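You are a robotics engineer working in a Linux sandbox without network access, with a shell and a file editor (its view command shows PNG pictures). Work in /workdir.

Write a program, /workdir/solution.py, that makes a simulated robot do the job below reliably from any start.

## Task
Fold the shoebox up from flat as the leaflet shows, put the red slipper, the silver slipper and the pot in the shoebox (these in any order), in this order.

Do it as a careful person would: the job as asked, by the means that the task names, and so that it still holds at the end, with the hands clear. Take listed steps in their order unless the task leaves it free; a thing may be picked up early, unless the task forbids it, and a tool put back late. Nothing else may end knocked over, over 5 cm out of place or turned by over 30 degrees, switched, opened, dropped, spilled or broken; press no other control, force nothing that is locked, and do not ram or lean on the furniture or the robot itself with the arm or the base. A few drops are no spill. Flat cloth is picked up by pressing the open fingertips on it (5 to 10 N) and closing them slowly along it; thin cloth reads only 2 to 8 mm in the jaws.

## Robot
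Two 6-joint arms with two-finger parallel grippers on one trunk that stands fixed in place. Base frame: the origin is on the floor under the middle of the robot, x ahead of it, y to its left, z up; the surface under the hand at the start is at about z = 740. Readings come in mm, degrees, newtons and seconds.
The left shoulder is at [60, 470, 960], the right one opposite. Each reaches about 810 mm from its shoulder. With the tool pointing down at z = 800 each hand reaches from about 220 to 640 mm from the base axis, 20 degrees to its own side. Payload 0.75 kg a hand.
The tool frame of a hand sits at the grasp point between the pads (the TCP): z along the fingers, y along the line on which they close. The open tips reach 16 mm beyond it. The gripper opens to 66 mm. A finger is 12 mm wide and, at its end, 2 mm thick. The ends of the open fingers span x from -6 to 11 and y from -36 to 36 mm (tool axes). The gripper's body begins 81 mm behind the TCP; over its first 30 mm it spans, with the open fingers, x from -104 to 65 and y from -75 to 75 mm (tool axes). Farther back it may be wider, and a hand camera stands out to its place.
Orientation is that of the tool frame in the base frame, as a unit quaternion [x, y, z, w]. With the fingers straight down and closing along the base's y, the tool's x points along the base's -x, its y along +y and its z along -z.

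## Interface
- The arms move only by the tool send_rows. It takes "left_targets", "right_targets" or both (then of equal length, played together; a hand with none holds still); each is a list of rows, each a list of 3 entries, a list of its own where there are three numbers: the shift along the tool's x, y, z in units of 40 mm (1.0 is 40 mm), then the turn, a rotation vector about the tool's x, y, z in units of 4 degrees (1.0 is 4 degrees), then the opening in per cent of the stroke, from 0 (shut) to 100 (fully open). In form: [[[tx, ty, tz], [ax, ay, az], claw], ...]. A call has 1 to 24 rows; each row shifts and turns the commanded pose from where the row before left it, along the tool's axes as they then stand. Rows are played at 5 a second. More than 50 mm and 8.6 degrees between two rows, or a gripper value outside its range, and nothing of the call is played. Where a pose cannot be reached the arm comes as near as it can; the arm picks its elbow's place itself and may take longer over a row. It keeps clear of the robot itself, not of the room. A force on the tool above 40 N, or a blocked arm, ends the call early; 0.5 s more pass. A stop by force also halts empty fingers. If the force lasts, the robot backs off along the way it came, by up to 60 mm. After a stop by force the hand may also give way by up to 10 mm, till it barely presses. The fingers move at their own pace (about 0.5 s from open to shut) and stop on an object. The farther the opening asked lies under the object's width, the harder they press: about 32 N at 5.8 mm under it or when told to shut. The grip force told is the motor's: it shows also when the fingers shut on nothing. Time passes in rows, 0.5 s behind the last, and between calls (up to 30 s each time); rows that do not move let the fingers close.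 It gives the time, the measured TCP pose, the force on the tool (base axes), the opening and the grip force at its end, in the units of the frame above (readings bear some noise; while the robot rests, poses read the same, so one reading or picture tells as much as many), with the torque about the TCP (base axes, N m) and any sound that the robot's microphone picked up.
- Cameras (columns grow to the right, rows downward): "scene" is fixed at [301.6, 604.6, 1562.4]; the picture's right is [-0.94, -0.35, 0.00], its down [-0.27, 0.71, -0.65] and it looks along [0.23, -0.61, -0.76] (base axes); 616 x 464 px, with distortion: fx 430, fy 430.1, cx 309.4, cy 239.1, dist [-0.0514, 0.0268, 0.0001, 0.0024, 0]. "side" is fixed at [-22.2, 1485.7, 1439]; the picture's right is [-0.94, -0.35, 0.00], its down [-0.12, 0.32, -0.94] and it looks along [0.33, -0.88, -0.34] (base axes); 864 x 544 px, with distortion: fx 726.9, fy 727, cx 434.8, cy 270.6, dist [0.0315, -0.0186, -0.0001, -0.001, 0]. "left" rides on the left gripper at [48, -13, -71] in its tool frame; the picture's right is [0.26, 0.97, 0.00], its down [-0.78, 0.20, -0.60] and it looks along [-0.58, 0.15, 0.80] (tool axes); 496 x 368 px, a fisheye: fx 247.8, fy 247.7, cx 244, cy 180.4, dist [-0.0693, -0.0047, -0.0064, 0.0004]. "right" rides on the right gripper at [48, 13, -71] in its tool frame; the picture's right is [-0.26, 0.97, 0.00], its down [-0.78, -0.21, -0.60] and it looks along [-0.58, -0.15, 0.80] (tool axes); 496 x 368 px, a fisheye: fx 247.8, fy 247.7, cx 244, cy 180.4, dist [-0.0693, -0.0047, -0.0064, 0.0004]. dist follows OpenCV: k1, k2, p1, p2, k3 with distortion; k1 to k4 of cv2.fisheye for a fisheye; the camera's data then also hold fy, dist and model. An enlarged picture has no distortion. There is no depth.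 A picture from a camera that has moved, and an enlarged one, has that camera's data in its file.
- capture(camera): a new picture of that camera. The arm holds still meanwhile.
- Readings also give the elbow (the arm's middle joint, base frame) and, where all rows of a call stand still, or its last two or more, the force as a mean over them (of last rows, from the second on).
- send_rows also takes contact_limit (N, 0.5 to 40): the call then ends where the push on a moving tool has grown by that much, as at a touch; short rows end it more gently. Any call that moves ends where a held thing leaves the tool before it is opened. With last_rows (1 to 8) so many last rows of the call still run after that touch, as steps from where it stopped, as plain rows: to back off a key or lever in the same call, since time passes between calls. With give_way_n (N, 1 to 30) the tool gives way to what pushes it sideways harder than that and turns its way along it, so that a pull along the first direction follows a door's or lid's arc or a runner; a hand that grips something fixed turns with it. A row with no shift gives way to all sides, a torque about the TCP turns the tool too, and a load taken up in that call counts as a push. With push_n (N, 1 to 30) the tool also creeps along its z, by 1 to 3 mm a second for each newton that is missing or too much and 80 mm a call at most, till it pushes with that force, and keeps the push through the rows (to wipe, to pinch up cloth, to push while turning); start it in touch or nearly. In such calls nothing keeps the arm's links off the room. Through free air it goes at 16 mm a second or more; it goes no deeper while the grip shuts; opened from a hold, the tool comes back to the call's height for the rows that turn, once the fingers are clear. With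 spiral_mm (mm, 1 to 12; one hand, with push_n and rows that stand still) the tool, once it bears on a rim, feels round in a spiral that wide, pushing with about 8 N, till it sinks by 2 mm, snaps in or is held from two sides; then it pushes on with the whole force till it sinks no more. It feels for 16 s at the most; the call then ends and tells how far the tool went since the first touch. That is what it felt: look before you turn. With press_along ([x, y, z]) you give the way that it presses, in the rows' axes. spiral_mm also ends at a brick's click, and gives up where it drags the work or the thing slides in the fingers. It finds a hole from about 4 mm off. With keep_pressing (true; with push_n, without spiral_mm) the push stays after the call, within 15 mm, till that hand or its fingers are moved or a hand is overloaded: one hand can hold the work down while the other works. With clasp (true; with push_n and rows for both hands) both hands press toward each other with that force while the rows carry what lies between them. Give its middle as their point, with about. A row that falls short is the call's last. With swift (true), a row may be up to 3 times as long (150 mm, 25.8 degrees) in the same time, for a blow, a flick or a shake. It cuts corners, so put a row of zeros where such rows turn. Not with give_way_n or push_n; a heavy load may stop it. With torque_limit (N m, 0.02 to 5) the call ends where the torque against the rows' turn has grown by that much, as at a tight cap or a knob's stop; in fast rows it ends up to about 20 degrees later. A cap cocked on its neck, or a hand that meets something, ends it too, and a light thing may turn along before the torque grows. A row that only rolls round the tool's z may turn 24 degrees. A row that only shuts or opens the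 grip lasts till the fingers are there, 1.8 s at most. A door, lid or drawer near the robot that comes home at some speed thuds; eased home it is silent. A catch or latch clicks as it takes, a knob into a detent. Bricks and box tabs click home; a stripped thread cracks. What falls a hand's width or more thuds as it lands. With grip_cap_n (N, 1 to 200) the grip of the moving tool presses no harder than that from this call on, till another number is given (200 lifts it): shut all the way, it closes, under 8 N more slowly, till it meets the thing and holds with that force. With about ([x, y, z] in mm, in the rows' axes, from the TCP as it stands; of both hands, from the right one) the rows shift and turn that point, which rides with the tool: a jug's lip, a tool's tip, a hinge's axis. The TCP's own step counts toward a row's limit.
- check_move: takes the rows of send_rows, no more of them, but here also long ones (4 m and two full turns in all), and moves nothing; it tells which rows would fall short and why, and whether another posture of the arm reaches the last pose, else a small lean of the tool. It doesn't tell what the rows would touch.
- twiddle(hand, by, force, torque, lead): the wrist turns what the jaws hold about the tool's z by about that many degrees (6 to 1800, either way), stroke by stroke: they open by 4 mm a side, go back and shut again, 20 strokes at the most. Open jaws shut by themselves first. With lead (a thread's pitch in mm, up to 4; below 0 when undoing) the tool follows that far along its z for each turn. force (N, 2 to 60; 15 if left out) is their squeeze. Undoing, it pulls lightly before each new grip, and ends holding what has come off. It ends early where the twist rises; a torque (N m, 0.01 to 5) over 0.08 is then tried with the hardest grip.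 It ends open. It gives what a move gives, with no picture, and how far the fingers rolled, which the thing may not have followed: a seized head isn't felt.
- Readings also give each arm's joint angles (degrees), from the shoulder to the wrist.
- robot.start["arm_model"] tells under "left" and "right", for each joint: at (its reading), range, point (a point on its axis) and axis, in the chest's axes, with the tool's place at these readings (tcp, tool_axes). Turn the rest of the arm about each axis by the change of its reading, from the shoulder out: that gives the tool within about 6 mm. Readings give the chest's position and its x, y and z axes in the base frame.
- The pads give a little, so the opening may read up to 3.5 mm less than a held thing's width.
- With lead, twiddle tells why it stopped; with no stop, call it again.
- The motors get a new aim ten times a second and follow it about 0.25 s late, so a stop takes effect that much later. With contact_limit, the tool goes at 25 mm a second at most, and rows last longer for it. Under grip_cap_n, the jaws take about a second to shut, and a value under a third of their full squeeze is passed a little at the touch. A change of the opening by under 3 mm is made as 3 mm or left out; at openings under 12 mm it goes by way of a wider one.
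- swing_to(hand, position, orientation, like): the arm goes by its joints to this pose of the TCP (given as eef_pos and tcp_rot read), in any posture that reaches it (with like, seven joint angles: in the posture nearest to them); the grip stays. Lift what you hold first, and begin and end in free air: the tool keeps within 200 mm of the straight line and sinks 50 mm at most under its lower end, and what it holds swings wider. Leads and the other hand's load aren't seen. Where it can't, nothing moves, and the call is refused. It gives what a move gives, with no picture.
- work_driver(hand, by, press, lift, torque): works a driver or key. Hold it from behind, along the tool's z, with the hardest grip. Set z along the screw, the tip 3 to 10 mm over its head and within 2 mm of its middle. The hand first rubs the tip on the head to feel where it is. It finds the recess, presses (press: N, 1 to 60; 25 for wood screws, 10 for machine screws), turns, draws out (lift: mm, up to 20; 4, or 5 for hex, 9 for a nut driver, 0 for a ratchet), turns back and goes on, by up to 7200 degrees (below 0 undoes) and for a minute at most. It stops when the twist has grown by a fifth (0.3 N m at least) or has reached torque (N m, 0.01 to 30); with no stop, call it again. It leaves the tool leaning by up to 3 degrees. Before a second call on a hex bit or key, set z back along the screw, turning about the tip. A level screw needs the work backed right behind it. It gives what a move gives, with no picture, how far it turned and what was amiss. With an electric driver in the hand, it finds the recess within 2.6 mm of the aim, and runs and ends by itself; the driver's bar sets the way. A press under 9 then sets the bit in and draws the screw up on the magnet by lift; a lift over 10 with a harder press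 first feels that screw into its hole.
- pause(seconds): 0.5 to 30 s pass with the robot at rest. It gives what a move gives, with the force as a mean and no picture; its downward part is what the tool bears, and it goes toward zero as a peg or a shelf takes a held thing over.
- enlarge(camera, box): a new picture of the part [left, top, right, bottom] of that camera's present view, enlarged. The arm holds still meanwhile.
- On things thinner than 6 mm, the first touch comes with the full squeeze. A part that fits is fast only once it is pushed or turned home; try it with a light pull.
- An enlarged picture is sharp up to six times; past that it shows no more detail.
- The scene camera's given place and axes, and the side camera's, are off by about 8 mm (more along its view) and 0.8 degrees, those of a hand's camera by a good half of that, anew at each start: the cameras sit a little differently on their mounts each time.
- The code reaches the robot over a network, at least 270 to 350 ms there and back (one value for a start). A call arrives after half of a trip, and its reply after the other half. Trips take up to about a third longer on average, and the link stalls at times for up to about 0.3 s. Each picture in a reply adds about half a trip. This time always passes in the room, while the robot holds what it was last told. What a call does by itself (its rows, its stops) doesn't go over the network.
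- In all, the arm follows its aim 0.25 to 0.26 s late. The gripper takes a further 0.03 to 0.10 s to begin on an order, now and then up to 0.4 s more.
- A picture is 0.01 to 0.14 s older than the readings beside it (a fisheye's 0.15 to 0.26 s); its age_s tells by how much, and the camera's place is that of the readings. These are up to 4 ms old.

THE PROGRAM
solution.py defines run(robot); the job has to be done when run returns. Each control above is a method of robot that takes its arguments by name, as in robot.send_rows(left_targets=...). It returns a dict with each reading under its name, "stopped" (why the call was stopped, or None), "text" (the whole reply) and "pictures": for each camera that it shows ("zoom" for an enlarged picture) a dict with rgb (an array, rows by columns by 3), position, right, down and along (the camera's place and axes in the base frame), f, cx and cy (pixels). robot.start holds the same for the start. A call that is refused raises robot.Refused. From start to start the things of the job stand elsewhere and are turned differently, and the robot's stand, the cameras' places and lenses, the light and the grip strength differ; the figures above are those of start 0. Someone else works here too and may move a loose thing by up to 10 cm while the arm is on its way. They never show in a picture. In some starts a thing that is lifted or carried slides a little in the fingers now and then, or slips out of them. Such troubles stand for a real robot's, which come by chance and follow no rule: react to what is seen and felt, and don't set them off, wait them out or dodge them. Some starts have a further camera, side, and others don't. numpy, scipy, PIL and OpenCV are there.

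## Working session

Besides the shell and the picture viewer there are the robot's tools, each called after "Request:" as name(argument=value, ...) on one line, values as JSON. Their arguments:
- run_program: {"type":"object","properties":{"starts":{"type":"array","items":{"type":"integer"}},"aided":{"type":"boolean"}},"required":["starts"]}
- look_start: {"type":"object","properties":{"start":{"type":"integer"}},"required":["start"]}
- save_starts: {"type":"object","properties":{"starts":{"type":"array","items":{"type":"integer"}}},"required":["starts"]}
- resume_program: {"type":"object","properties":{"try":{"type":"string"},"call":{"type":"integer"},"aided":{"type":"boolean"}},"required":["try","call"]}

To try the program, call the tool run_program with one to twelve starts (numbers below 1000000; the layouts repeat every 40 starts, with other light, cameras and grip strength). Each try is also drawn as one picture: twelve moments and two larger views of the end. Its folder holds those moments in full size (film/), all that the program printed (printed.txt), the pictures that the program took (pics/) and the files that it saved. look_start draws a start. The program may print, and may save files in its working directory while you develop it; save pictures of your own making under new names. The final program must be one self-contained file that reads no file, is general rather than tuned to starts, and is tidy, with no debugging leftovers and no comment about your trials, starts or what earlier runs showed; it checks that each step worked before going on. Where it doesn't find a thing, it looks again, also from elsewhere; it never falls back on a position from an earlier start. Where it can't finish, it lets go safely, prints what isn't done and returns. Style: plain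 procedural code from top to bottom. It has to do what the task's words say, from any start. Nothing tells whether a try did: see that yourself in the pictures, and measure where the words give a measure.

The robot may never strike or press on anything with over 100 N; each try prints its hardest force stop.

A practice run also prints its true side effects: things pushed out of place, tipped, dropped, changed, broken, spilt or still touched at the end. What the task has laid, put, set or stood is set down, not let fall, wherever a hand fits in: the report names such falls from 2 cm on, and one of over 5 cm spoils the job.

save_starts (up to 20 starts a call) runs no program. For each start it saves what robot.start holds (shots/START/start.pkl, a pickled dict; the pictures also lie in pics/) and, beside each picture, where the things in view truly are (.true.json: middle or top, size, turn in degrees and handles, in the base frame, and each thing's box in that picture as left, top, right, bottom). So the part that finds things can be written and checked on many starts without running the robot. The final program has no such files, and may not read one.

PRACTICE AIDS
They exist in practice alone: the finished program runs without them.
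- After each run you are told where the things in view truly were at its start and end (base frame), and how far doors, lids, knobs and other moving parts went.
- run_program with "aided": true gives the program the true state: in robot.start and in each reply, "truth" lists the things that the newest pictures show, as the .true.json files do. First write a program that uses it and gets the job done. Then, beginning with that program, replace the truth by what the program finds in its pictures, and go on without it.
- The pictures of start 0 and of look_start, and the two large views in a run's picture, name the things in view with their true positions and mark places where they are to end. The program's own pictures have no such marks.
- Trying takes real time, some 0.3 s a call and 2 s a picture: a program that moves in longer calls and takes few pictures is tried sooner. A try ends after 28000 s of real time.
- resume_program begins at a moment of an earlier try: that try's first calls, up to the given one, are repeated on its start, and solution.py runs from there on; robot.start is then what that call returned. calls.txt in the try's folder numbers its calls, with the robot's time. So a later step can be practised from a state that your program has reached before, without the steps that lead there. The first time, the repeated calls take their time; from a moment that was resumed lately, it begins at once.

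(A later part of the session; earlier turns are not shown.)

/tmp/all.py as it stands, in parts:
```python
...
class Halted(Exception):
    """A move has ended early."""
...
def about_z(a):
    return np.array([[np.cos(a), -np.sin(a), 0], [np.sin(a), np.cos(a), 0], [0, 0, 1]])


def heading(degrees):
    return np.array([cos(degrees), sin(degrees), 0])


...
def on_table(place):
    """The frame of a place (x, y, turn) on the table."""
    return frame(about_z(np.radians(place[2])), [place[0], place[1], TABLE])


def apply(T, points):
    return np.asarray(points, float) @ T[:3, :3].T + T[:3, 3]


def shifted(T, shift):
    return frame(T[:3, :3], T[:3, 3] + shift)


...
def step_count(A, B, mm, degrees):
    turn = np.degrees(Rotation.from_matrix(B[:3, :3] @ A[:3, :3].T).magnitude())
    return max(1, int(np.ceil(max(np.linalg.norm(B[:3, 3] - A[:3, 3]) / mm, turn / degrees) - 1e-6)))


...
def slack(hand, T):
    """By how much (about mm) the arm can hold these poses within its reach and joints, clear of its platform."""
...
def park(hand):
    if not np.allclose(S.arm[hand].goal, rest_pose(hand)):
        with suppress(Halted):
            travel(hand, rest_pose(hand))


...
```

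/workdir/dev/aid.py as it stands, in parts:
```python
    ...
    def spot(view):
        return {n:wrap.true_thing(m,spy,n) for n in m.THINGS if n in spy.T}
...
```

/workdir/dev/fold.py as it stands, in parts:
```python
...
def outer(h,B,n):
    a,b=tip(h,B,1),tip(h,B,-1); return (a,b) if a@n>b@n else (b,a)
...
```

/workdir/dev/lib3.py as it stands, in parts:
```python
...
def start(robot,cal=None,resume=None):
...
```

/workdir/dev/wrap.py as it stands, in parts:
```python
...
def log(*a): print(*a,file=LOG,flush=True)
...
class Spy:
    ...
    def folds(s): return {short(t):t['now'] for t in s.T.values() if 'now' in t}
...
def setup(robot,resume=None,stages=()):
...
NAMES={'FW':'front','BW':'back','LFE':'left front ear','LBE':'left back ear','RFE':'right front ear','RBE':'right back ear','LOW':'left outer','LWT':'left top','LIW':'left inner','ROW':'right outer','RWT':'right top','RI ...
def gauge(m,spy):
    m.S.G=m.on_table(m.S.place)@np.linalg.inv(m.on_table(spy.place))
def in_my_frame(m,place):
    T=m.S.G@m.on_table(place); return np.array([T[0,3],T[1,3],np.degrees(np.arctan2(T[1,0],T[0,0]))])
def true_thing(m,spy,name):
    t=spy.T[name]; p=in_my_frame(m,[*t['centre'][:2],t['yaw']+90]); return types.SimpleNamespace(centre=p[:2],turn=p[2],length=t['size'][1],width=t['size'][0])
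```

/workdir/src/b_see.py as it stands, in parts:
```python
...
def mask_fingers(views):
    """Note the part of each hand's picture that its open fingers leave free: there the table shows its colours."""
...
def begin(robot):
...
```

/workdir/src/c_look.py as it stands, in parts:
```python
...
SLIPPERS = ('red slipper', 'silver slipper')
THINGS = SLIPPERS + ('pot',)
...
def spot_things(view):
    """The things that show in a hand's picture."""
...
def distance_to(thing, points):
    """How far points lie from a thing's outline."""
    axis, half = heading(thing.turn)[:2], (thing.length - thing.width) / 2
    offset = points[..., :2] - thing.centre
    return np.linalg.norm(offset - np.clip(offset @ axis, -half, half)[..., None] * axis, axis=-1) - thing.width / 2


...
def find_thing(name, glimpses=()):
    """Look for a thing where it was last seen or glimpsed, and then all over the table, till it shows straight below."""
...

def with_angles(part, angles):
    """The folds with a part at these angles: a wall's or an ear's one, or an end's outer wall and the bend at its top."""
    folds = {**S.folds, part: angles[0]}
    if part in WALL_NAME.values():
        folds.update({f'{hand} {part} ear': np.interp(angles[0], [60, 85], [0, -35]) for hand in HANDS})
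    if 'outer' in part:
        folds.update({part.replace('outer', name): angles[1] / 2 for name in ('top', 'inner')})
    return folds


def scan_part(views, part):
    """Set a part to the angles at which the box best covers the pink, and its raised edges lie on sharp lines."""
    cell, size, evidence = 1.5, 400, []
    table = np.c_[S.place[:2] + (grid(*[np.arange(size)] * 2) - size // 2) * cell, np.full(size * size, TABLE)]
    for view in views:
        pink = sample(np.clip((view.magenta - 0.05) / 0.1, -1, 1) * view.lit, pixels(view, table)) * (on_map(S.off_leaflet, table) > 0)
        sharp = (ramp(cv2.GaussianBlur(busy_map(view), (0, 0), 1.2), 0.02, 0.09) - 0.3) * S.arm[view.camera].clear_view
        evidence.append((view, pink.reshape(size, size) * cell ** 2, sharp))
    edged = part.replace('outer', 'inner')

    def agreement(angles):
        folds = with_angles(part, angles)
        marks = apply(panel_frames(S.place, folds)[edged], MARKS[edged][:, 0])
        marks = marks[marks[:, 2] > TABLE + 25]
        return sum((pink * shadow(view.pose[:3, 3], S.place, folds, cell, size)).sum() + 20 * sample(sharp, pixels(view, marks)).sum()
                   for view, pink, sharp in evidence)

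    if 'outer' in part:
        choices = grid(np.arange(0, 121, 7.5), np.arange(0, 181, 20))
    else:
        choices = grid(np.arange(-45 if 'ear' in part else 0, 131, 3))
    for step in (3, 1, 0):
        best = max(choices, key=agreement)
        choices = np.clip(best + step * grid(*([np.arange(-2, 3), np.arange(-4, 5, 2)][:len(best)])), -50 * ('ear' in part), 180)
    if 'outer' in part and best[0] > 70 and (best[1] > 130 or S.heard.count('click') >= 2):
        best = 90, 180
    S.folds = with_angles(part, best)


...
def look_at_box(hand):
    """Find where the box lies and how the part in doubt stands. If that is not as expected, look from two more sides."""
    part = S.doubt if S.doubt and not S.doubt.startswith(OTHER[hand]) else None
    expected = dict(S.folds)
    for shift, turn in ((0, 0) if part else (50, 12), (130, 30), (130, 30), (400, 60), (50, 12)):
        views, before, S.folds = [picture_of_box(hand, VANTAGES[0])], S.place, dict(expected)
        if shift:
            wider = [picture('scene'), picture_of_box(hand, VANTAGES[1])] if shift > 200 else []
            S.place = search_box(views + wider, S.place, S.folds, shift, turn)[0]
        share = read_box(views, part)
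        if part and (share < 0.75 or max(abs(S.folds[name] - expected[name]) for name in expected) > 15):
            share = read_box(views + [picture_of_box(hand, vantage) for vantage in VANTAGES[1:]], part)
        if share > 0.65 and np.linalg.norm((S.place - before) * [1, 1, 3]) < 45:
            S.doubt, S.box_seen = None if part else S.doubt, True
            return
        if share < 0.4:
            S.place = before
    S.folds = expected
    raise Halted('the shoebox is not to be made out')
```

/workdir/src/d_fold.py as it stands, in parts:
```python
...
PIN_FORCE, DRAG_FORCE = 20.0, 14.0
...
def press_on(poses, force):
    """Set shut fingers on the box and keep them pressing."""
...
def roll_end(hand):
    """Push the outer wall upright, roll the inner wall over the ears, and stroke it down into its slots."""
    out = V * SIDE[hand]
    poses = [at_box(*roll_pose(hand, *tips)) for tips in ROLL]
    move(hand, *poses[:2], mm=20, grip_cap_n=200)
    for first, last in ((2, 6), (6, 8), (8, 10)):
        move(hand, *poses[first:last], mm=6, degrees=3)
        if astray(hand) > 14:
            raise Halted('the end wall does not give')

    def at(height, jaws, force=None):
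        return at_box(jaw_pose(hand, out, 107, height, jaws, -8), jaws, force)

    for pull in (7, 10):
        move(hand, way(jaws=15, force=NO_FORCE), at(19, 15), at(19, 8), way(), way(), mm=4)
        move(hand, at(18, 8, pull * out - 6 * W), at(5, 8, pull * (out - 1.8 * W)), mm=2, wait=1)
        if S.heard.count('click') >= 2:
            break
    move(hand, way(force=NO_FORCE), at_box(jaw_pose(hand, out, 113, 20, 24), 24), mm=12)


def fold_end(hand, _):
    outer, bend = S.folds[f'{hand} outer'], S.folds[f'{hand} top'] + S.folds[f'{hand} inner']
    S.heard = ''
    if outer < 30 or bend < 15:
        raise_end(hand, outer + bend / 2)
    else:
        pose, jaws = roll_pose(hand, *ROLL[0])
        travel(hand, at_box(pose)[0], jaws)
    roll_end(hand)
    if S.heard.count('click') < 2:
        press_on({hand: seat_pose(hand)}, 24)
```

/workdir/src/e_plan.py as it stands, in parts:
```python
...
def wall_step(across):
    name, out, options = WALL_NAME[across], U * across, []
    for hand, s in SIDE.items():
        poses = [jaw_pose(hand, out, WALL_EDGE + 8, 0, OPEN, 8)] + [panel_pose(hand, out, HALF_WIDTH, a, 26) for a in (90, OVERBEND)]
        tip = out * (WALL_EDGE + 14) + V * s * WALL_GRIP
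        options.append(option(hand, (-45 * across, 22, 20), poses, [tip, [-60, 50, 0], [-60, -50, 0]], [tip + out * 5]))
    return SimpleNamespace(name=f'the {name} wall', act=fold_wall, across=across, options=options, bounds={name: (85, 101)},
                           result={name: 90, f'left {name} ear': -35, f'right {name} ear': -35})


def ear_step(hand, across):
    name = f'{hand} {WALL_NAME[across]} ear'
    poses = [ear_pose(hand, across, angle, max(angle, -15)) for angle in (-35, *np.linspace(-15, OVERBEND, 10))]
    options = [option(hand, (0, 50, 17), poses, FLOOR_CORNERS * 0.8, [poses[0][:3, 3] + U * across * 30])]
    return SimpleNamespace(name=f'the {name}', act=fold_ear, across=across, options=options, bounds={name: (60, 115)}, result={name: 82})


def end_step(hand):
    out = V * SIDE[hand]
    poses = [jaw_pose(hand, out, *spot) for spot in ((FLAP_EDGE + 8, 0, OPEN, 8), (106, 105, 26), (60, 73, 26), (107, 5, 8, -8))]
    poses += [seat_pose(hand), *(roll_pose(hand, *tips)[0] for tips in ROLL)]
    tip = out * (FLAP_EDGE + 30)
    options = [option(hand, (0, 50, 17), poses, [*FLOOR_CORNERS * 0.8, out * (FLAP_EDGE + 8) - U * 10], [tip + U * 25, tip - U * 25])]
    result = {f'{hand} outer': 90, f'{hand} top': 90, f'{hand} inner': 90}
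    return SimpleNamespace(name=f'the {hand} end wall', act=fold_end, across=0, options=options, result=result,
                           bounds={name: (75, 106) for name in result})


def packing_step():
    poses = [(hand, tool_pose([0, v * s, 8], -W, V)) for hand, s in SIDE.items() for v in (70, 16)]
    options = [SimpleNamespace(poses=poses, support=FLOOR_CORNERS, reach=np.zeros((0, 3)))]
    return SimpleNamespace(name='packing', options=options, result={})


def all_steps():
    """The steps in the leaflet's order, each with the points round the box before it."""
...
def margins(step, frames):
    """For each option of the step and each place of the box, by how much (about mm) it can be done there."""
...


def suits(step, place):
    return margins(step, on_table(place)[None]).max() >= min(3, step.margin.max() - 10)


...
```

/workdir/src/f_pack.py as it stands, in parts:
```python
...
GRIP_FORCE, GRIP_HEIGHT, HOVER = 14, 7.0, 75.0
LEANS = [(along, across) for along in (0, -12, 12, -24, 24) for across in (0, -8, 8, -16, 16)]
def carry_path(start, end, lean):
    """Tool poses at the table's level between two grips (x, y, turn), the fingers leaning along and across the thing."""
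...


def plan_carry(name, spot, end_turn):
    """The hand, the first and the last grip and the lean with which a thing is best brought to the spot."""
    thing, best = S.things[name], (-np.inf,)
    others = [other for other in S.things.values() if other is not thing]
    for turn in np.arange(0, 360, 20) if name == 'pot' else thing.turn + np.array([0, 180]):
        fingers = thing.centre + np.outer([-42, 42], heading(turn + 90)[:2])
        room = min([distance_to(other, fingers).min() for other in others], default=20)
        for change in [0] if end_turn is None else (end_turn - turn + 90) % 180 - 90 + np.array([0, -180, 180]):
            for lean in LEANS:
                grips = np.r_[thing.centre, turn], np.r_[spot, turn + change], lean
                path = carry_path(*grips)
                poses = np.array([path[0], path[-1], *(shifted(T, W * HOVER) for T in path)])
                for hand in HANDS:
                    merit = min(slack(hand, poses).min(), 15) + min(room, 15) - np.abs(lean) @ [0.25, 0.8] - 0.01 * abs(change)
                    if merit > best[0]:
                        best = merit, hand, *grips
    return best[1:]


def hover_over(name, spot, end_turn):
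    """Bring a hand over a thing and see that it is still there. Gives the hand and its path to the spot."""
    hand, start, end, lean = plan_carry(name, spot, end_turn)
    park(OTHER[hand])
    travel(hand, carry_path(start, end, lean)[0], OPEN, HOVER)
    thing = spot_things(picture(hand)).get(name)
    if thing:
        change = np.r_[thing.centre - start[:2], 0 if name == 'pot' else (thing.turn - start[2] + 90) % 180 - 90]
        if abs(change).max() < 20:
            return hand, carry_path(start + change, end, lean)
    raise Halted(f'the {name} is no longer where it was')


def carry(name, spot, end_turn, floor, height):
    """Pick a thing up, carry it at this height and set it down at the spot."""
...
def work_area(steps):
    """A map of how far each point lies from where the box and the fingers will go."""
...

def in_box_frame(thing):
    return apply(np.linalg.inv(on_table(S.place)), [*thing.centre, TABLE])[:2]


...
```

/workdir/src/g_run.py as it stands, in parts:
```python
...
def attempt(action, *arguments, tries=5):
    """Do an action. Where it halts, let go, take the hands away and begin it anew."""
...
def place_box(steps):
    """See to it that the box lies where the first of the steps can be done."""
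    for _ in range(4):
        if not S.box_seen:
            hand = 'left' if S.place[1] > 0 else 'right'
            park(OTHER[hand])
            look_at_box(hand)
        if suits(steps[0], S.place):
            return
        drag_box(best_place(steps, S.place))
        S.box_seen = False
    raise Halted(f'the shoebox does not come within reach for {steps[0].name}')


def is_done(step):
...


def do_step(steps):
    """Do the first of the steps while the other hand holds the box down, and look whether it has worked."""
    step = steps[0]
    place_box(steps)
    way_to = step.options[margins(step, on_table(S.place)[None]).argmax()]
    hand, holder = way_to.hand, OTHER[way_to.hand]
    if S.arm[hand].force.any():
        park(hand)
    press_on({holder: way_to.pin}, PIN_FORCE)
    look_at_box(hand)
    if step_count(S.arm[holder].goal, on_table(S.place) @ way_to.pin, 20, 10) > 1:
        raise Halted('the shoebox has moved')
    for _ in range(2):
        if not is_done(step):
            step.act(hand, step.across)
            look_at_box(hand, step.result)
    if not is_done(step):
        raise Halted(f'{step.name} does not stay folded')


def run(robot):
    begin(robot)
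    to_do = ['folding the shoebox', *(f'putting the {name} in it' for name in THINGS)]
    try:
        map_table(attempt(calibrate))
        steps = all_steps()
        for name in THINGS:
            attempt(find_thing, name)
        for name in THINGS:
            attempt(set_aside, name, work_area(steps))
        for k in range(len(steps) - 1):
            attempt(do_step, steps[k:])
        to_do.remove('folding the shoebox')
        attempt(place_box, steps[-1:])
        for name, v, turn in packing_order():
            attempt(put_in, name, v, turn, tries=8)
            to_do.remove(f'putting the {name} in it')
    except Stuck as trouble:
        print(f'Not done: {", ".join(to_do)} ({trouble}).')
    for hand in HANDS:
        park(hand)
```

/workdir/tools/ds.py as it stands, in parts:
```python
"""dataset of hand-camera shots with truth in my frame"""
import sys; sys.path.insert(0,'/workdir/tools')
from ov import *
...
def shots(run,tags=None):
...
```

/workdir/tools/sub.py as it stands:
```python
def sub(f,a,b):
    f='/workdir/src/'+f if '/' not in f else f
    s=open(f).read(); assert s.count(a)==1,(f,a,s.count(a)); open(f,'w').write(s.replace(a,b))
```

```bash
cd /workdir; python3 - <<'E'
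import sys; sys.path.insert(0,'/workdir/tools')
from sub import sub
sub('c_look.py','''        if part and (share < 0.75 or max(abs(S.folds[name] - expected[name]) for name in expected) > 15):
''','''        surprise = max(abs(S.folds[name] - expected[name]) for name in expected) > 15
        if part and (share < 0.75 or surprise or 'outer' in part and not has_clicked()):
''')
sub('c_look.py',"best[0] > 70 and (best[1] > 130 or S.heard.count('click') >= 2)","70 < best[0] < 106 and (best[1] > 130 or has_clicked())")
sub('c_look.py','''def with_angles(''','''def has_clicked():
    """Whether both tabs of the end wall in work have clicked home."""
    return S.heard.count('click') >= 2


def with_angles(''')
sub('d_fold.py',"if S.heard.count('click') >= 2:","if has_clicked():")
sub('d_fold.py',"if S.heard.count('click') < 2:","if not has_clicked():")
sub('e_plan.py',"act=fold_wall, across=across,","act=fold_wall, across=across, part=name,")
sub('e_plan.py',"act=fold_ear, across=across,","act=fold_ear, across=across, part=name,")
sub('e_plan.py',"act=fold_end, across=0,","act=fold_end, across=0, part=f'{hand} outer',")
sub('e_plan.py',"SimpleNamespace(poses=poses, support","SimpleNamespace(hand='left', poses=poses, support")
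sub('e_plan.py',"result = {f'{hand} outer': 90, f'{hand} top': 90, f'{hand} inner': 90}","""layers = [f'{hand} {name}' for name in ('outer', 'top', 'inner')]
    result = dict.fromkeys(layers + [f'{hand} front ear', f'{hand} back ear'], 90)""")
sub('e_plan.py',"bounds={name: (75, 106) for name in result})","bounds=dict.fromkeys(layers, (75, 106)))")
sub('e_plan.py','''def suits(''','''def best_option(step):
    return step.options[margins(step, on_table(S.place)[None]).argmax()]


def suits(''')
s=open('src/f_pack.py').read()
a=s.index('def plan_carry'); b=s.index('def hover_over')
s=s[:a]+'''def in_box_frame(points):
    return (points - S.place[:2]) @ about_z(np.radians(S.place[2]))[:2, :2]


def inside_walls(points):
    """How far points lie inside the walls of the folded box."""
    return ([HALF_WIDTH, EAR_HINGE] - abs(in_box_frame(points))).min(-1)


def grips_on(name):
    """The grips (x, y, turn) that a thing allows, each with the room that its open fingertips have."""
    thing, grips = S.things[name], []
    for turn in np.arange(0, 360, 20) if name == 'pot' else thing.turn + np.array([0, 180]):
        across, choices = heading(turn + 90)[:2], []
        for aside in (0, -7, 7):
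            tips = thing.centre + np.outer(aside + np.array([-35, 35]), across)
            room = [distance_to(other, tips).min() - 7 for other in S.things.values() if other is not thing]
            if S.folds['front'] > 70:
                room.append((inside_walls(tips) * np.sign(inside_walls(thing.centre))).min() - 3)
            choices.append((np.r_[thing.centre + aside * across, turn], min(15, *room) - 0.6 * abs(aside)))
        grips.append(max(choices, key=lambda choice: choice[1]))
    return grips


def plan_carry(name, spot, end_turn):
    """The hand, the first and the last grip and the lean with which a thing is best brought to the spot."""
    best = (-np.inf,)
    for grip, room in grips_on(name):
        for change in [0] if end_turn is None else (end_turn - grip[2] + 90) % 180 - 90 + np.array([0, -180, 180]):
            for lean in LEANS:
                plan, worth = (grip, np.r_[spot, grip[2] + change], lean), room - np.abs(lean) @ [0.25, 0.8] - 0.01 * abs(change)
                if worth + 15 > best[0]:
                    path = carry_path(*plan)
                    poses = np.array([path[0], path[-1], *(shifted(T, W * HOVER) for T in path)])
                    for hand in HANDS:
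                        reach = slack(hand, poses).min()
                        best = max(best, (worth + min(reach, 15) + 3 * min(reach, 0), hand, *plan), key=lambda plan: plan[0])
    return best[1:]


'''+s[b:]
s=s.replace("change = np.r_[thing.centre - start[:2],","change = np.r_[thing.centre - S.things[name].centre,")
a=s.index('def in_box_frame(thing)')
s=s[:a]+'''def clear_table(steps):
    away = work_area(steps)
    for name in THINGS:
        attempt(set_aside, name, away)


def packing_order():
    """Each thing's v in the box and its turn there: the slippers side by side, the pot in the end nearest to it."""
    along = {name: in_box_frame(thing.centre)[1] for name, thing in S.things.items()}
    side = np.sign(along['pot'])
    far, near = sorted(SLIPPERS, key=lambda name: along[name] * side)
    return (far, -52 * side, 0), (near, 13 * side, 0), ('pot', 67 * side, 90)


def put_in(name, v, turn):
    """Set a thing down in the box. One that has slipped into it is laid right, if the fingers have room."""
    if inside_walls(find_thing(name).centre) < 15 or max(room for _, room in grips_on(name)) > -2:
        carry(name, apply(on_table(S.place), [0, v, 0])[:2], S.place[2] + turn, CARD, 70)
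        if inside_walls(find_thing(name).centre) < 15:
            raise Halted(f'the {name} has not landed in the shoebox')
'''
open('src/f_pack.py','w').write(s)
s=open('src/g_run.py').read()
s=s.replace("hand = 'left' if S.place[1] > 0 else 'right'","hand = best_option(steps[0]).hand")
a=s.index('def do_step')
s=s[:a]+'''def do_step(steps):
    """Do the first of the steps while the other hand holds the box down, and look whether it has worked."""
    step = steps[0]
    if not S.box_seen:
        look_at_box(best_option(step).hand)
        clear_table(steps)
    place_box(steps)
    way_to = best_option(step)
    hand, holder = way_to.hand, OTHER[way_to.hand]
    if S.arm[hand].force.any():
        park(hand)
    press_on({holder: way_to.pin}, PIN_FORCE)
    look_at_box(hand)
    if step_count(S.arm[holder].goal, on_table(S.place) @ way_to.pin, 20, 10) > 1:
        raise Halted('the shoebox has moved')
    for _ in range(2):
        if not is_done(step):
            S.doubt = step.part
            step.act(hand, step.across)
            S.folds.update(step.result)
            look_at_box(hand)
    if not is_done(step):
        raise Halted(f'{step.name} does not stay folded')


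def pack(step, *slot):
    S.box_seen = False
    place_box([step])
    put_in(*slot)


def run(robot):
    begin(robot)
    to_do = ['folding the shoebox', *(f'putting the {name} in it' for name in THINGS)]
    try:
        views = attempt(calibrate)
        map_table(views)
        mask_fingers(views)
        glimpses = [spot_things(view) for view in views]
        for name in THINGS:
            attempt(find_thing, name, glimpses)
        steps = all_steps()
        clear_table(steps)
        for k in range(len(steps) - 1):
            attempt(do_step, steps[k:])
        to_do.remove('folding the shoebox')
        for name, v, turn in packing_order():
            attempt(pack, steps[-1], name, v, turn, tries=8)
            to_do.remove(f'putting the {name} in it')
    except Stuck as trouble:
        print(f'Not done: {", ".join(to_do)} ({trouble}).')
    for hand in HANDS:
        park(hand)
'''
open('src/g_run.py','w').write(s)
E
cat > dev/watch.py <<'E'
"""logs what the vision finds beside the truth (if there is any); changes nothing"""
import wrap, numpy as np
from wrap import log
def watch(m,spy):
    S=m.S; mt,lb,ft,rb,pc=m.map_table,m.look_at_box,m.find_thing,m.read_box,m.plan_carry
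    def map_table(v):
        mt(v)
        if spy.place is not None: wrap.gauge(m,spy)
    def read_box(views,part):
        q=rb(views,part); F=spy.folds(); h=views[0].camera
        e=S.place-wrap.in_my_frame(m,spy.place) if spy.place is not None else ''
        log(f'  box {len(views)}v {part} q={q:.2f} at {S.place} err {e}',' '.join(f"{k}={S.folds[n]:.0f}"+(f"({F[k]:.0f})" if k in F and abs(F[k]-S.folds[n])>4 else '') for k,n in wrap.NAMES.items() if not n.startswith(m.OTHER[h]) and (abs(S.folds[n])>2 or abs(F.get(k,0))>2)))
        return q
    def find(name,*a):
        t=ft(name,*a); e=''
        if name in spy.T: u=wrap.true_thing(m,spy,name); e=f'err {t.centre-u.centre} {(t.turn-u.turn+90)%180-90:.0f}'
        log(f'  found {name} {t.centre} {t.turn:.0f} s={t.score:.2f} inbox {m.in_box_frame(t.centre)} {e}'); return t
    def plan(*a):
        p=pc(*a); log('  plan',*p); return p
    m.map_table,m.find_thing,m.read_box,m.plan_carry=map_table,find,read_box,plan
E
cat > solution.py <<'E'
import sys; sys.path.insert(0,'/workdir/dev')
import wrap, watch
def run(robot):
    m,spy=wrap.setup(robot,stages=('calibrate','set_aside','drag_box','do_step','put_in'))
    watch.watch(m,spy)
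    m.run(spy)
E
cat > /tmp/v.py <<'E'
import sys; sys.path.insert(0,'/workdir/tools')
from ds import *
import time
S=m.S
for v,d in shots('043_start13',('hover',)):
    if d['n']==368:
        for n in ('silver slipper','pot'):
            t=time.time(); p=m.plan_carry(n,S.place[:2],S.place[2]); print(p,time.time()-t, m.slack(p[0],m.carry_path(*p[1:])[[0,-1]]))
        print(m.packing_order())
E
python3 /tmp/v.py
```

```text
('right', array([ 243.3, -374.4,   99. ]), array([367. ,  -6.5,   6.8]), (0, 16)) 0.07831883430480957 [20.5 40.1]
('right', array([ 486.3, -343.6,    0. ]), array([367. ,  -6.5,   6.8]), (0, 0)) 0.012357473373413086 [61.7 22.1]
(('red slipper', np.float64(52.0), 0), ('silver slipper', np.float64(-13.0), 0), ('pot', np.float64(-67.0), 90))
```

Request:
run_program(starts=[41,43,44,46,2,57], aided=true)

```text
start 41: the program ran to its end; ended at 727 s after 344 calls; force stops 0; side effects: none; picture: runs/044_start41/film.png
truly, at the start (base frame, mm): shoebox middle [449.0, 10.0, 741.0], turned -87.0 degrees; red slipper middle [326.0, 319.0, 758.0], turned -85.0 degrees; shoebox inside top [453.0, 10.0, 742.0], turned -87.0 degrees; silver slipper middle [345.0, -300.0, 758.0], turned 51.0 degrees; pot middle [523.0, -286.0, 759.0], turned -93.0 degrees; shoebox right front ear middle [352.0, -132.0, 741.0], turned to 0.0 degrees (shut 90.0, open 0.0); shoebox left front ear middle [340.0, 143.0, 741.0], turned to 0.0 degrees (shut 90.0, open 0.0); shoebox right wall top middle [456.0, -155.0, 741.0], turned to 0.0 degrees (shut 90.0, open 0.0); shoebox right outer wall middle [455.0, -125.0, 741.0], turned to 0.0 degrees (shut 90.0, open 0.0); shoebox front wall middle [345.0, 5.0, 741.0], turned to 0.0 degrees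 (shut 90.0, open 0.0); shoebox right inner wall middle [458.0, -186.0, 741.0], turned to 0.0 degrees (shut 90.0, open 0.0); shoebox left outer wall middle [443.0, 144.0, 741.0], turned to 0.0 degrees (shut 90.0, open 0.0); shoebox left wall top middle [442.0, 175.0, 741.0], turned to 0.0 degrees (shut 90.0, open 0.0); shoebox left inner wall middle [440.0, 205.0, 741.0], turned to 0.0 degrees (shut 90.0, open 0.0); shoebox right back ear middle [558.0, -123.0, 741.0], turned to 0.0 degrees (shut 90.0, open 0.0); shoebox back wall middle [554.0, 14.0, 741.0], turned to 0.0 degrees (shut 90.0, open 0.0)
truly, at the end (base frame, mm): shoebox middle [369.0, -2.0, 741.0], turned -88.0 degrees; red slipper middle [364.0, 49.0, 760.0], turned -88.0 degrees; shoebox inside top [373.0, -2.0, 742.0], turned -88.0 degrees; silver slipper middle [371.0, -16.0, 760.0], turned 93.0 degrees; pot middle [372.0, -67.0, 761.0], turned -101.0 degrees; shoebox right wall top middle [372.0, -106.0, 798.0], turned to 87.9 degrees (shut 90.0, open 0.0); shoebox left wall top middle [365.0, 102.0, 798.0], turned to 88.5 degrees (shut 90.0, open 0.0); shoebox right front ear middle [330.0, -107.0, 768.0], turned to 89.6 degrees (shut 90.0, open 0.0); shoebox right outer wall middle [372.0, -108.0, 770.0], turned to 89.5 degrees (shut 90.0, open 0.0); shoebox left outer wall middle [365.0, 104.0, 770.0], turned to 89.5 degrees (shut 90.0, open 0.0); shoebox left front ear middle [323.0, 100.0, 768.0], turned to 89.6 degrees (shut 90.0, open 0.0); shoebox right inner wall middle [372.0, -103.0, 770.0], turned to 91.4 degrees (shut 90.0, open 0.0); shoebox left inner wall middle [365.0, 99.0, 770.0], turned to 90.8 degrees (shut 90.0, open 0.0); shoebox left back ear middle [407.0, 103.0, 768.0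], turned to 89.6 degrees (shut 90.0, open 0.0); shoebox right back ear middle [414.0, -104.0, 768.0], turned to 89.6 degrees (shut 90.0, open 0.0); shoebox front wall middle [292.0, -5.0, 770.0], turned to 89.3 degrees (shut 90.0, open 0.0)
truly, parts that move: shoebox right front ear turns from 90 (shut) to 0 (open) degrees: 0 at the start, -71.5 to 131.6 on the way, 89.6 at the end; shoebox left front ear turns from 90 (shut) to 0 (open) degrees: 0 at the start, -71.5 to 125.4 on the way, 89.6 at the end; shoebox right wall top turns from 90 (shut) to 0 (open) degrees: 0 at the start, 0 to 103.3 on the way, 87.9 at the end; shoebox right outer wall turns from 90 (shut) to 0 (open) degrees: 0 at the start, -0.1 to 93 on the way, 89.5 at the end; shoebox front wall turns from 90 (shut) to 0 (open) degrees: 0 at the start, 0 to 161.8 on the way, 89.3 at the end; shoebox right inner wall turns from 90 (shut) to 0 (open) degrees: 0 at the start, 0 to 106.3 on the way, 91.4 at the end; shoebox left outer wall turns from 90 (shut) to 0 (open) degrees: 0 at the start, -0.1 to 90.4 on the way, 89.5 at the end; shoebox left wall top turns from 90 (shut) to 0 (open) degrees: 0 at the start, 0 to 104.1 on the way, 88.5 at the end

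start 43: the program ran to its end; ended at 759 s after 363 calls; force stops 0; side effects: none; picture: runs/044_start43/film.png
truly, at the start (base frame, mm): shoebox middle [416.0, -155.0, 741.0], turned -105.0 degrees; red slipper middle [446.0, 237.0, 758.0], turned -75.0 degrees; shoebox inside top [420.0, -156.0, 742.0], turned -105.0 degrees; silver slipper middle [459.0, -425.0, 758.0], turned -87.0 degrees; pot middle [564.0, -390.0, 759.0], turned -87.0 degrees; shoebox left front ear middle [353.0, 5.0, 741.0], turned to 0.0 degrees (shut 90.0, open 0.0); shoebox front wall middle [315.0, -127.0, 741.0], turned to 0.0 degrees (shut 90.0, open 0.0); shoebox left outer wall middle [452.0, -25.0, 741.0], turned to 0.0 degrees (shut 90.0, open 0.0); shoebox left wall top middle [460.0, 4.0, 741.0], turned to 0.0 degrees (shut 90.0, open 0.0); shoebox left inner wall middle [468.0, 34.0, 741.0], turned to 0.0 degrees (shut 90.0, open 0.0); shoebox right front ear middle [280.0, -260.0, 741.0], turned to 0.0 degrees (shut 90.0, open 0.0); shoebox right inner wall middle [364.0, -344.0, 741.0], turned to 0.0 degrees (shut 90.0, open 0.0); shoebox right wall top middle [372.0, -314.0, 741.0], turned to 0.0 degrees (shut 90.0, open 0.0); shoebox left back ear middle [552.0, -49.0, 741.0], turned to 0.0 degrees (shut 90.0, open 0.0); shoebox right outer wall middle [380.0, -285.0, 741.0], turned to 0.0 degrees (shut 90.0, open 0.0); shoebox back wall middle [517.0, -183.0, 741.0], turned to 0.0 degrees (shut 90.0, open 0.0)
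truly, at the end (base frame, mm): shoebox middle [371.0, -2.0, 741.0], turned -87.0 degrees; red slipper middle [365.0, 48.0, 760.0], turned -87.0 degrees; shoebox inside top [375.0, -2.0, 742.0], turned -87.0 degrees; silver slipper middle [372.0, -14.0, 760.0], turned -86.0 degrees; pot middle [372.0, -73.0, 761.0], turned -95.0 degrees; shoebox left wall top middle [366.0, 102.0, 798.0], turned to 88.3 degrees (shut 90.0, open 0.0); shoebox right wall top middle [376.0, -105.0, 798.0], turned to 88.3 degrees (shut 90.0, open 0.0); shoebox left outer wall middle [366.0, 104.0, 770.0], turned to 89.5 degrees (shut 90.0, open 0.0); shoebox right front ear middle [334.0, -107.0, 768.0], turned to 89.6 degrees (shut 90.0, open 0.0); shoebox left front ear middle [324.0, 100.0, 768.0], turned to 89.6 degrees (shut 90.0, open 0.0); shoebox right outer wall middle [376.0, -108.0, 770.0], turned to 89.5 degrees (shut 90.0, open 0.0); shoebox left inner wall middle [366.0, 99.0, 770.0], turned to 91.0 degrees (shut 90.0, open 0.0); shoebox right inner wall middle [375.0, -102.0, 770.0], turned to 91.0 degrees (shut 90.0, open 0.0); shoebox left back ear middle [408.0, 104.0, 768.0], turned to 89.6 degrees (shut 90.0, open 0.0); shoebox right back ear middle [417.0, -103.0, 768.0], turned to 89.6 degrees (shut 90.0, open 0.0); shoebox front wall middle [294.0, -5.0, 770.0], turned to 89.3 degrees (shut 90.0, open 0.0)
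truly, parts that move: shoebox left front ear turns from 90 (shut) to 0 (open) degrees: 0 at the start, -71.9 to 90 on the way, 89.6 at the end; shoebox front wall turns from 90 (shut) to 0 (open) degrees: 0 at the start, 0 to 162.2 on the way, 89.3 at the end; shoebox left outer wall turns from 90 (shut) to 0 (open) degrees: 0 at the start, -0.1 to 90.4 on the way, 89.5 at the end; shoebox left wall top turns from 90 (shut) to 0 (open) degrees: 0 at the start, 0 to 103.2 on the way, 88.3 at the end; shoebox left inner wall turns from 90 (shut) to 0 (open) degrees: 0 at the start, 0 to 105.6 on the way, 91 at the end; shoebox right front ear turns from 90 (shut) to 0 (open) degrees: 0 at the start, -71.9 to 152.1 on the way, 89.6 at the end; shoebox right inner wall turns from 90 (shut) to 0 (open) degrees: 0 at the start, 0 to 107.1 on the way, 91 at the end; shoebox right wall top turns from 90 (shut) to 0 (open) degrees: 0 at the start, 0 to 103.6 on the way, 88.3 at the end

start 44: the program ran to its end; ended at 956 s after 482 calls; force stops 1, the hardest at 40 N; side effects: none; picture: runs/044_start44/film.png
truly, at the start (base frame, mm): shoebox middle [402.0, -82.0, 741.0], turned -116.0 degrees; red slipper middle [366.0, 211.0, 758.0], turned 108.0 degrees; shoebox inside top [406.0, -83.0, 742.0], turned -116.0 degrees; silver slipper middle [318.0, -416.0, 758.0], turned 50.0 degrees; pot middle [479.0, -394.0, 759.0], turned -96.0 degrees; shoebox left front ear middle [370.0, 87.0, 741.0], turned to 0.0 degrees (shut 90.0, open 0.0); shoebox front wall middle [308.0, -36.0, 741.0], turned to 0.0 degrees (shut 90.0, open 0.0); shoebox left outer wall middle [461.0, 39.0, 741.0], turned to 0.0 degrees (shut 90.0, open 0.0); shoebox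 left wall top middle [475.0, 67.0, 741.0], turned to 0.0 degrees (shut 90.0, open 0.0); shoebox left inner wall middle [488.0, 94.0, 741.0], turned to 0.0 degrees (shut 90.0, open 0.0); shoebox right inner wall middle [317.0, -258.0, 741.0], turned to 0.0 degrees (shut 90.0, open 0.0); shoebox right wall top middle [330.0, -230.0, 741.0], turned to 0.0 degrees (shut 90.0, open 0.0); shoebox left back ear middle [555.0, -3.0, 741.0], turned to 0.0 degrees (shut 90.0, open 0.0); shoebox right back ear middle [435.0, -251.0, 741.0], turned to 0.0 degrees (shut 90.0, open 0.0); shoebox right outer wall middle [344.0, -203.0, 741.0], turned to 0.0 degrees (shut 90.0, open 0.0); shoebox back wall middle [496.0, -127.0, 741.0], turned to 0.0 degrees (shut 90.0, open 0.0)
truly, at the end (base frame, mm): shoebox middle [356.0, 14.0, 741.0], turned -89.0 degrees; red slipper middle [355.0, 62.0, 760.0], turned 90.0 degrees; shoebox inside top [360.0, 14.0, 742.0], turned -89.0 degrees; silver slipper middle [356.0, 0.0, 760.0], turned 93.0 degrees; pot middle [354.0, -55.0, 761.0], turned -105.0 degrees; shoebox left wall top middle [354.0, 118.0, 798.0], turned to 88.3 degrees (shut 90.0, open 0.0); shoebox left outer wall middle [354.0, 120.0, 770.0], turned to 89.5 degrees (shut 90.0, open 0.0); shoebox left front ear middle [312.0, 117.0, 768.0], turned to 89.6 degrees (shut 90.0, open 0.0); shoebox left inner wall middle [354.0, 115.0, 770.0], turned to 91.0 degrees (shut 90.0, open 0.0); shoebox right wall top middle [358.0, -90.0, 798.0], turned to 87.8 degrees (shut 90.0, open 0.0); shoebox left back ear middle [396.0, 118.0, 768.0], turned to 89.6 degrees (shut 90.0, open 0.0); shoebox right outer wall middle [358.0, -92.0, 770.0], turned to 89.5 degrees (shut 90.0,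 open 0.0); shoebox right front ear middle [316.0, -91.0, 768.0], turned to 89.6 degrees (shut 90.0, open 0.0); shoebox right inner wall middle [358.0, -87.0, 770.0], turned to 91.5 degrees (shut 90.0, open 0.0); shoebox right back ear middle [400.0, -89.0, 768.0], turned to 89.6 degrees (shut 90.0, open 0.0); shoebox front wall middle [279.0, 12.0, 770.0], turned to 89.3 degrees (shut 90.0, open 0.0)
truly, parts that move: shoebox left front ear turns from 90 (shut) to 0 (open) degrees: 0 at the start, -81.9 to 125.1 on the way, 89.6 at the end; shoebox front wall turns from 90 (shut) to 0 (open) degrees: 0 at the start, 0 to 165.5 on the way, 89.3 at the end; shoebox left outer wall turns from 90 (shut) to 0 (open) degrees: 0 at the start, -0.2 to 90.4 on the way, 89.5 at the end; shoebox left wall top turns from 90 (shut) to 0 (open) degrees: 0 at the start, 0 to 101.7 on the way, 88.3 at the end; shoebox left inner wall turns from 90 (shut) to 0 (open) degrees: 0 at the start, -0.1 to 101.9 on the way, 91 at the end; shoebox right inner wall turns from 90 (shut) to 0 (open) degrees: 0 at the start, -0.1 to 105.9 on the way, 91.5 at the end; shoebox right wall top turns from 90 (shut) to 0 (open) degrees: 0 at the start, 0 to 104.1 on the way, 87.8 at the end; shoebox left back ear turns from 90 (shut) to 0 (open) degrees: 0 at the start, -71.7 to 111.6 on the way, 89.6 at the end

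start 46: the program ran to its end; ended at 819 s after 401 calls; force stops 0; side effects: none; picture: runs/044_start46/film.png
truly, at the start (base frame, mm): shoebox middle [429.0, -33.0, 741.0], turned -78.0 degrees; red slipper middle [361.0, 340.0, 758.0], turned -59.0 degrees; shoebox inside top [433.0, -32.0, 742.0], turned -78.0 degrees; silver slipper middle [346.0, -316.0, 758.0], turned 115.0 degrees; pot middle [558.0, -292.0, 759.0], turned -90.0 degrees; shoebox left front ear middle [299.0, 80.0, 741.0], turned to 0.0 degrees (shut 90.0, open 0.0); shoebox left outer wall middle [401.0, 98.0, 741.0], turned to 0.0 degrees (shut 90.0, open 0.0); shoebox left wall top middle [394.0, 128.0, 741.0], turned to 0.0 degrees (shut 90.0, open 0.0); shoebox left inner wall middle [388.0, 158.0, 741.0], turned to 0.0 degrees (shut 90.0, open 0.0); shoebox right front ear middle [356.0, -189.0, 741.0], turned to 0.0 degrees (shut 90.0, open 0.0); shoebox front wall middle [326.0, -55.0, 741.0], turned to 0.0 degrees (shut 90.0, open 0.0); shoebox right wall top middle [463.0, -195.0, 741.0], turned to 0.0 degrees (shut 90.0, open 0.0); shoebox right inner wall middle [469.0, -225.0, 741.0], turned to 0.0 degrees (shut 90.0, open 0.0); shoebox left back ear middle [501.0, 123.0, 741.0], turned to 0.0 degrees (shut 90.0, open 0.0); shoebox right outer wall middle [457.0, -165.0, 741.0], turned to 0.0 degrees (shut 90.0, open 0.0); shoebox back wall middle [531.0, -12.0, 741.0], turned to 0.0 degrees (shut 90.0, open 0.0)
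truly, at the end (base frame, mm): shoebox middle [372.0, -14.0, 741.0], turned -86.0 degrees; red slipper middle [361.0, 340.0, 758.0], turned -59.0 degrees; shoebox inside top [376.0, -14.0, 742.0], turned -86.0 degrees; silver slipper middle [340.0, -377.0, 758.0], turned 115.0 degrees; pot middle [558.0, -292.0, 759.0], turned -90.0 degrees; shoebox right wall top middle [382.0, -156.0, 788.0], turned to 30.0 degrees (shut 90.0, open 0.0); shoebox left inner wall middle [359.0, 181.0, 741.0], turned to -0.1 degrees (shut 90.0, open 0.0); shoebox right inner wall middle [380.0, -133.0, 806.0], turned to 65.4 degrees (shut 90.0, open 0.0); shoebox left wall top middle [361.0, 151.0, 741.0], turned to 0.5 degrees (shut 90.0, open 0.0); shoebox right outer wall middle [381.0, -138.0, 763.0], turned to 51.2 degrees (shut 90.0, open 0.0); shoebox right front ear middle [337.0, -122.0, 769.0], turned to 87.0 degrees (shut 90.0, open 0.0); shoebox left outer wall middle [363.0, 120.0, 741.0], turned to 0.0 degrees (shut 90.0, open 0.0); shoebox right back ear middle [422.0, -117.0, 769.0], turned to 86.4 degrees (shut 90.0, open 0.0); shoebox left front ear middle [322.0, 92.0, 769.0], turned to 79.7 degrees (shut 90.0, open 0.0); shoebox left back ear middle [408.0, 98.0, 769.0], turned to 79.1 degrees (shut 90.0, open 0.0); shoebox front wall middle [296.0, -20.0, 770.0], turned to 88.5 degrees (shut 90.0, open 0.0)
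truly, parts that move: shoebox left front ear turns from 90 (shut) to 0 (open) degrees: 0 at the start, -69.5 to 125.7 on the way, 79.7 at the end; shoebox left outer wall turns from 90 (shut) to 0 (open) degrees: 0 at the start, -0.1 to 0.1 on the way, 0 at the end; shoebox left wall top turns from 90 (shut) to 0 (open) degrees: 0 at the start, 0 to 1.1 on the way, 0.5 at the end; shoebox left inner wall turns from 90 (shut) to 0 (open) degrees: 0 at the start, -0.1 to 0 on the way, -0.1 at the end; shoebox right front ear turns from 90 (shut) to 0 (open) degrees: 0 at the start, -69.5 to 147.6 on the way, 87 at the end; shoebox front wall turns from 90 (shut) to 0 (open) degrees: 0 at the start, 0 to 161.9 on the way, 88.5 at the end; shoebox right wall top turns from 90 (shut) to 0 (open) degrees: 0 at the start, 0 to 77.3 on the way, 30 at the end; shoebox right inner wall turns from 90 (shut) to 0 (open) degrees: 0 at the start, 0 to 111.4 on the way, 65.4 at the end
Not done: folding the shoebox, putting the red slipper in it, putting the silver slipper in it, putting the pot in it (the end wall does not give).

start 2: the program ran to its end; ended at 739 s after 348 calls; force stops 0; side effects: none; picture: runs/044_start2/film.png
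truly, at the start (base frame, mm): shoebox middle [344.0, 32.0, 741.0], turned -78.0 degrees; red slipper middle [330.0, 326.0, 758.0], turned -38.0 degrees; shoebox inside top [348.0, 33.0, 742.0], turned -78.0 degrees; silver slipper middle [346.0, -309.0, 758.0], turned 130.0 degrees; pot middle [460.0, -290.0, 759.0], turned -90.0 degrees; shoebox right front ear middle [272.0, -124.0, 741.0], turned to 0.0 degrees (shut 90.0, open 0.0); shoebox right wall top middle [379.0, -129.0, 741.0], turned to 0.0 degrees (shut 90.0, open 0.0); shoebox right outer wall middle [372.0, -99.0, 741.0], turned to 0.0 degrees (shut 90.0, open 0.0); shoebox right inner wall middle [385.0, -159.0, 741.0], turned to 0.0 degrees (shut 90.0, open 0.0); shoebox right back ear middle [474.0, -81.0, 741.0], turned to 0.0 degrees (shut 90.0, open 0.0); shoebox front wall middle [242.0, 10.0, 741.0], turned to 0.0 degrees (shut 90.0, open 0.0); shoebox left front ear middle [214.0, 145.0, 741.0], turned to 0.0 degrees (shut 90.0, open 0.0); shoebox left outer wall middle [316.0, 164.0, 741.0], turned to 0.0 degrees (shut 90.0, open 0.0); shoebox back wall middle [446.0, 54.0, 741.0], turned to 0.0 degrees (shut 90.0, open 0.0); shoebox left wall top middle [309.0, 194.0, 741.0], turned to 0.0 degrees (shut 90.0, open 0.0); shoebox left inner wall middle [303.0, 224.0, 741.0], turned to 0.0 degrees (shut 90.0, open 0.0)
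truly, at the end (base frame, mm): shoebox middle [343.0, 15.0, 741.0], turned -90.0 degrees; red slipper middle [342.0, 63.0, 760.0], turned -90.0 degrees; shoebox inside top [347.0, 15.0, 742.0], turned -90.0 degrees; silver slipper middle [344.0, -2.0, 760.0], turned 91.0 degrees; pot middle [343.0, -55.0, 761.0], turned -81.0 degrees; shoebox left wall top middle [344.0, 119.0, 798.0], turned to 88.8 degrees (shut 90.0, open 0.0); shoebox left outer wall middle [344.0, 121.0, 770.0], turned to 89.5 degrees (shut 90.0, open 0.0); shoebox left front ear middle [302.0, 119.0, 768.0], turned to 89.6 degrees (shut 90.0, open 0.0); shoebox right wall top middle [342.0, -89.0, 798.0], turned to 88.7 degrees (shut 90.0, open 0.0); shoebox left inner wall middle [344.0, 116.0, 770.0], turned to 90.5 degrees (shut 90.0, open 0.0); shoebox left back ear middle [386.0, 118.0, 768.0], turned to 89.6 degrees (shut 90.0, open 0.0); shoebox right outer wall middle [342.0, -91.0, 770.0], turned to 89.5 degrees (shut 90.0, open 0.0); shoebox right front ear middle [300.0, -88.0, 768.0], turned to 89.6 degrees (shut 90.0, open 0.0); shoebox right inner wall middle [343.0, -86.0, 770.0], turned to 90.6 degrees (shut 90.0, open 0.0); shoebox right back ear middle [385.0, -89.0, 768.0], turned to 89.6 degrees (shut 90.0, open 0.0); shoebox front wall middle [267.0, 15.0, 770.0], turned to 89.3 degrees (shut 90.0, open 0.0)
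truly, parts that move: shoebox right front ear turns from 90 (shut) to 0 (open) degrees: 0 at the start, -72 to 139.2 on the way, 89.6 at the end; shoebox right wall top turns from 90 (shut) to 0 (open) degrees: 0 at the start, 0 to 103.8 on the way, 88.7 at the end; shoebox right outer wall turns from 90 (shut) to 0 (open) degrees: 0 at the start, -0.1 to 93.1 on the way, 89.5 at the end; shoebox right inner wall turns from 90 (shut) to 0 (open) degrees: 0 at the start, -0.1 to 106 on the way, 90.6 at the end; shoebox right back ear turns from 90 (shut) to 0 (open) degrees: 0 at the start, -69.6 to 111 on the way, 89.6 at the end; shoebox front wall turns from 90 (shut) to 0 (open) degrees: 0 at the start, 0 to 162.3 on the way, 89.3 at the end; shoebox left front ear turns from 90 (shut) to 0 (open) degrees: 0 at the start, -72 to 149.1 on the way, 89.6 at the end; shoebox left outer wall turns from 90 (shut) to 0 (open) degrees: 0 at the start, -0.1 to 90.4 on the way, 89.5 at the end

start 57: the program ran to its end; ended at 565 s after 295 calls; force stops 0; side effects: none; picture: runs/044_start57/film.png
truly, at the start (base frame, mm): shoebox middle [280.0, 46.0, 741.0], turned 85.0 degrees; red slipper middle [348.0, 356.0, 758.0], turned -121.0 degrees; shoebox inside top [276.0, 47.0, 742.0], turned 85.0 degrees; silver slipper middle [296.0, -268.0, 758.0], turned -5.0 degrees; pot middle [426.0, -241.0, 759.0], turned -64.0 degrees; shoebox left inner wall middle [263.0, -149.0, 741.0], turned to 0.0 degrees (shut 90.0, open 0.0); shoebox left front ear middle [371.0, -100.0, 741.0], turned to 0.0 degrees (shut 90.0, open 0.0); shoebox left wall top middle [266.0, -118.0, 741.0], turned to 0.0 degrees (shut 90.0, open 0.0); shoebox left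 outer wall middle [269.0, -88.0, 741.0], turned to 0.0 degrees (shut 90.0, open 0.0); shoebox left back ear middle [166.0, -82.0, 741.0], turned to 0.0 degrees (shut 90.0, open 0.0); shoebox front wall middle [385.0, 37.0, 741.0], turned to 0.0 degrees (shut 90.0, open 0.0); shoebox right outer wall middle [292.0, 180.0, 741.0], turned to 0.0 degrees (shut 90.0, open 0.0); shoebox back wall middle [176.0, 55.0, 741.0], turned to -0.0 degrees (shut 90.0, open 0.0); shoebox right wall top middle [295.0, 211.0, 741.0], turned to 0.0 degrees (shut 90.0, open 0.0); shoebox right back ear middle [190.0, 193.0, 741.0], turned to 0.0 degrees (shut 90.0, open 0.0); shoebox right front ear middle [395.0, 174.0, 741.0], turned to 0.0 degrees (shut 90.0, open 0.0)
truly, at the end (base frame, mm): shoebox middle [319.0, -46.0, 741.0], turned 84.0 degrees; red slipper middle [348.0, 356.0, 758.0], turned -121.0 degrees; shoebox inside top [315.0, -46.0, 742.0], turned 84.0 degrees; silver slipper middle [296.0, -430.0, 758.0], turned -10.0 degrees; pot middle [468.0, -371.0, 759.0], turned -64.0 degrees; shoebox left inner wall middle [298.0, -241.0, 741.0], turned to -0.0 degrees (shut 90.0, open 0.0); shoebox left wall top middle [301.0, -211.0, 741.0], turned to 0.7 degrees (shut 90.0, open 0.0); shoebox left front ear middle [401.0, -188.0, 766.0], turned to -33.7 degrees (shut 90.0, open 0.0); shoebox left outer wall middle [304.0, -180.0, 741.0], turned to 0.0 degrees (shut 90.0, open 0.0); shoebox left back ear middle [209.0, -164.0, 770.0], turned to -42.3 degrees (shut 90.0, open 0.0); shoebox right inner wall middle [339.0, 148.0, 742.0], turned to -0.0 degrees (shut 90.0, open 0.0); shoebox right wall top middle [336.0, 118.0, 741.0], turned to 1.0 degrees (shut 90.0, open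 0.0); shoebox right back ear middle [236.0, 92.0, 770.0], turned to -42.4 degrees (shut 90.0, open 0.0); shoebox right outer wall middle [333.0, 88.0, 741.0], turned to 0.0 degrees (shut 90.0, open 0.0); shoebox right front ear middle [429.0, 75.0, 766.0], turned to -33.8 degrees (shut 90.0, open 0.0); shoebox front wall middle [396.0, -54.0, 770.0], turned to 85.4 degrees (shut 90.0, open 0.0)
truly, parts that move: shoebox left inner wall turns from 90 (shut) to 0 (open) degrees: 0 at the start, 0 to 0 on the way, -0 at the end; shoebox left front ear turns from 90 (shut) to 0 (open) degrees: 0 at the start, -62.3 to 0 on the way, -33.7 at the end; shoebox left wall top turns from 90 (shut) to 0 (open) degrees: 0 at the start, 0 to 0.9 on the way, 0.7 at the end; shoebox left outer wall turns from 90 (shut) to 0 (open) degrees: 0 at the start, -0.1 to 0 on the way, 0 at the end; shoebox left back ear turns from 90 (shut) to 0 (open) degrees: 0 at the start, -79.9 to 0 on the way, -42.3 at the end; shoebox front wall turns from 90 (shut) to 0 (open) degrees: 0 at the start, 0 to 160.1 on the way, 85.4 at the end; shoebox right outer wall turns from 90 (shut) to 0 (open) degrees: 0 at the start, -0.1 to 0.1 on the way, 0 at the end; shoebox back wall turns from 90 (shut) to 0 (open) degrees: -0 at the start, -0 to 164.7 on the way, 94.8 at the end
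Not done: folding the shoebox, putting the red slipper in it, putting the silver slipper in it, putting the pot in it (out of reach).
```

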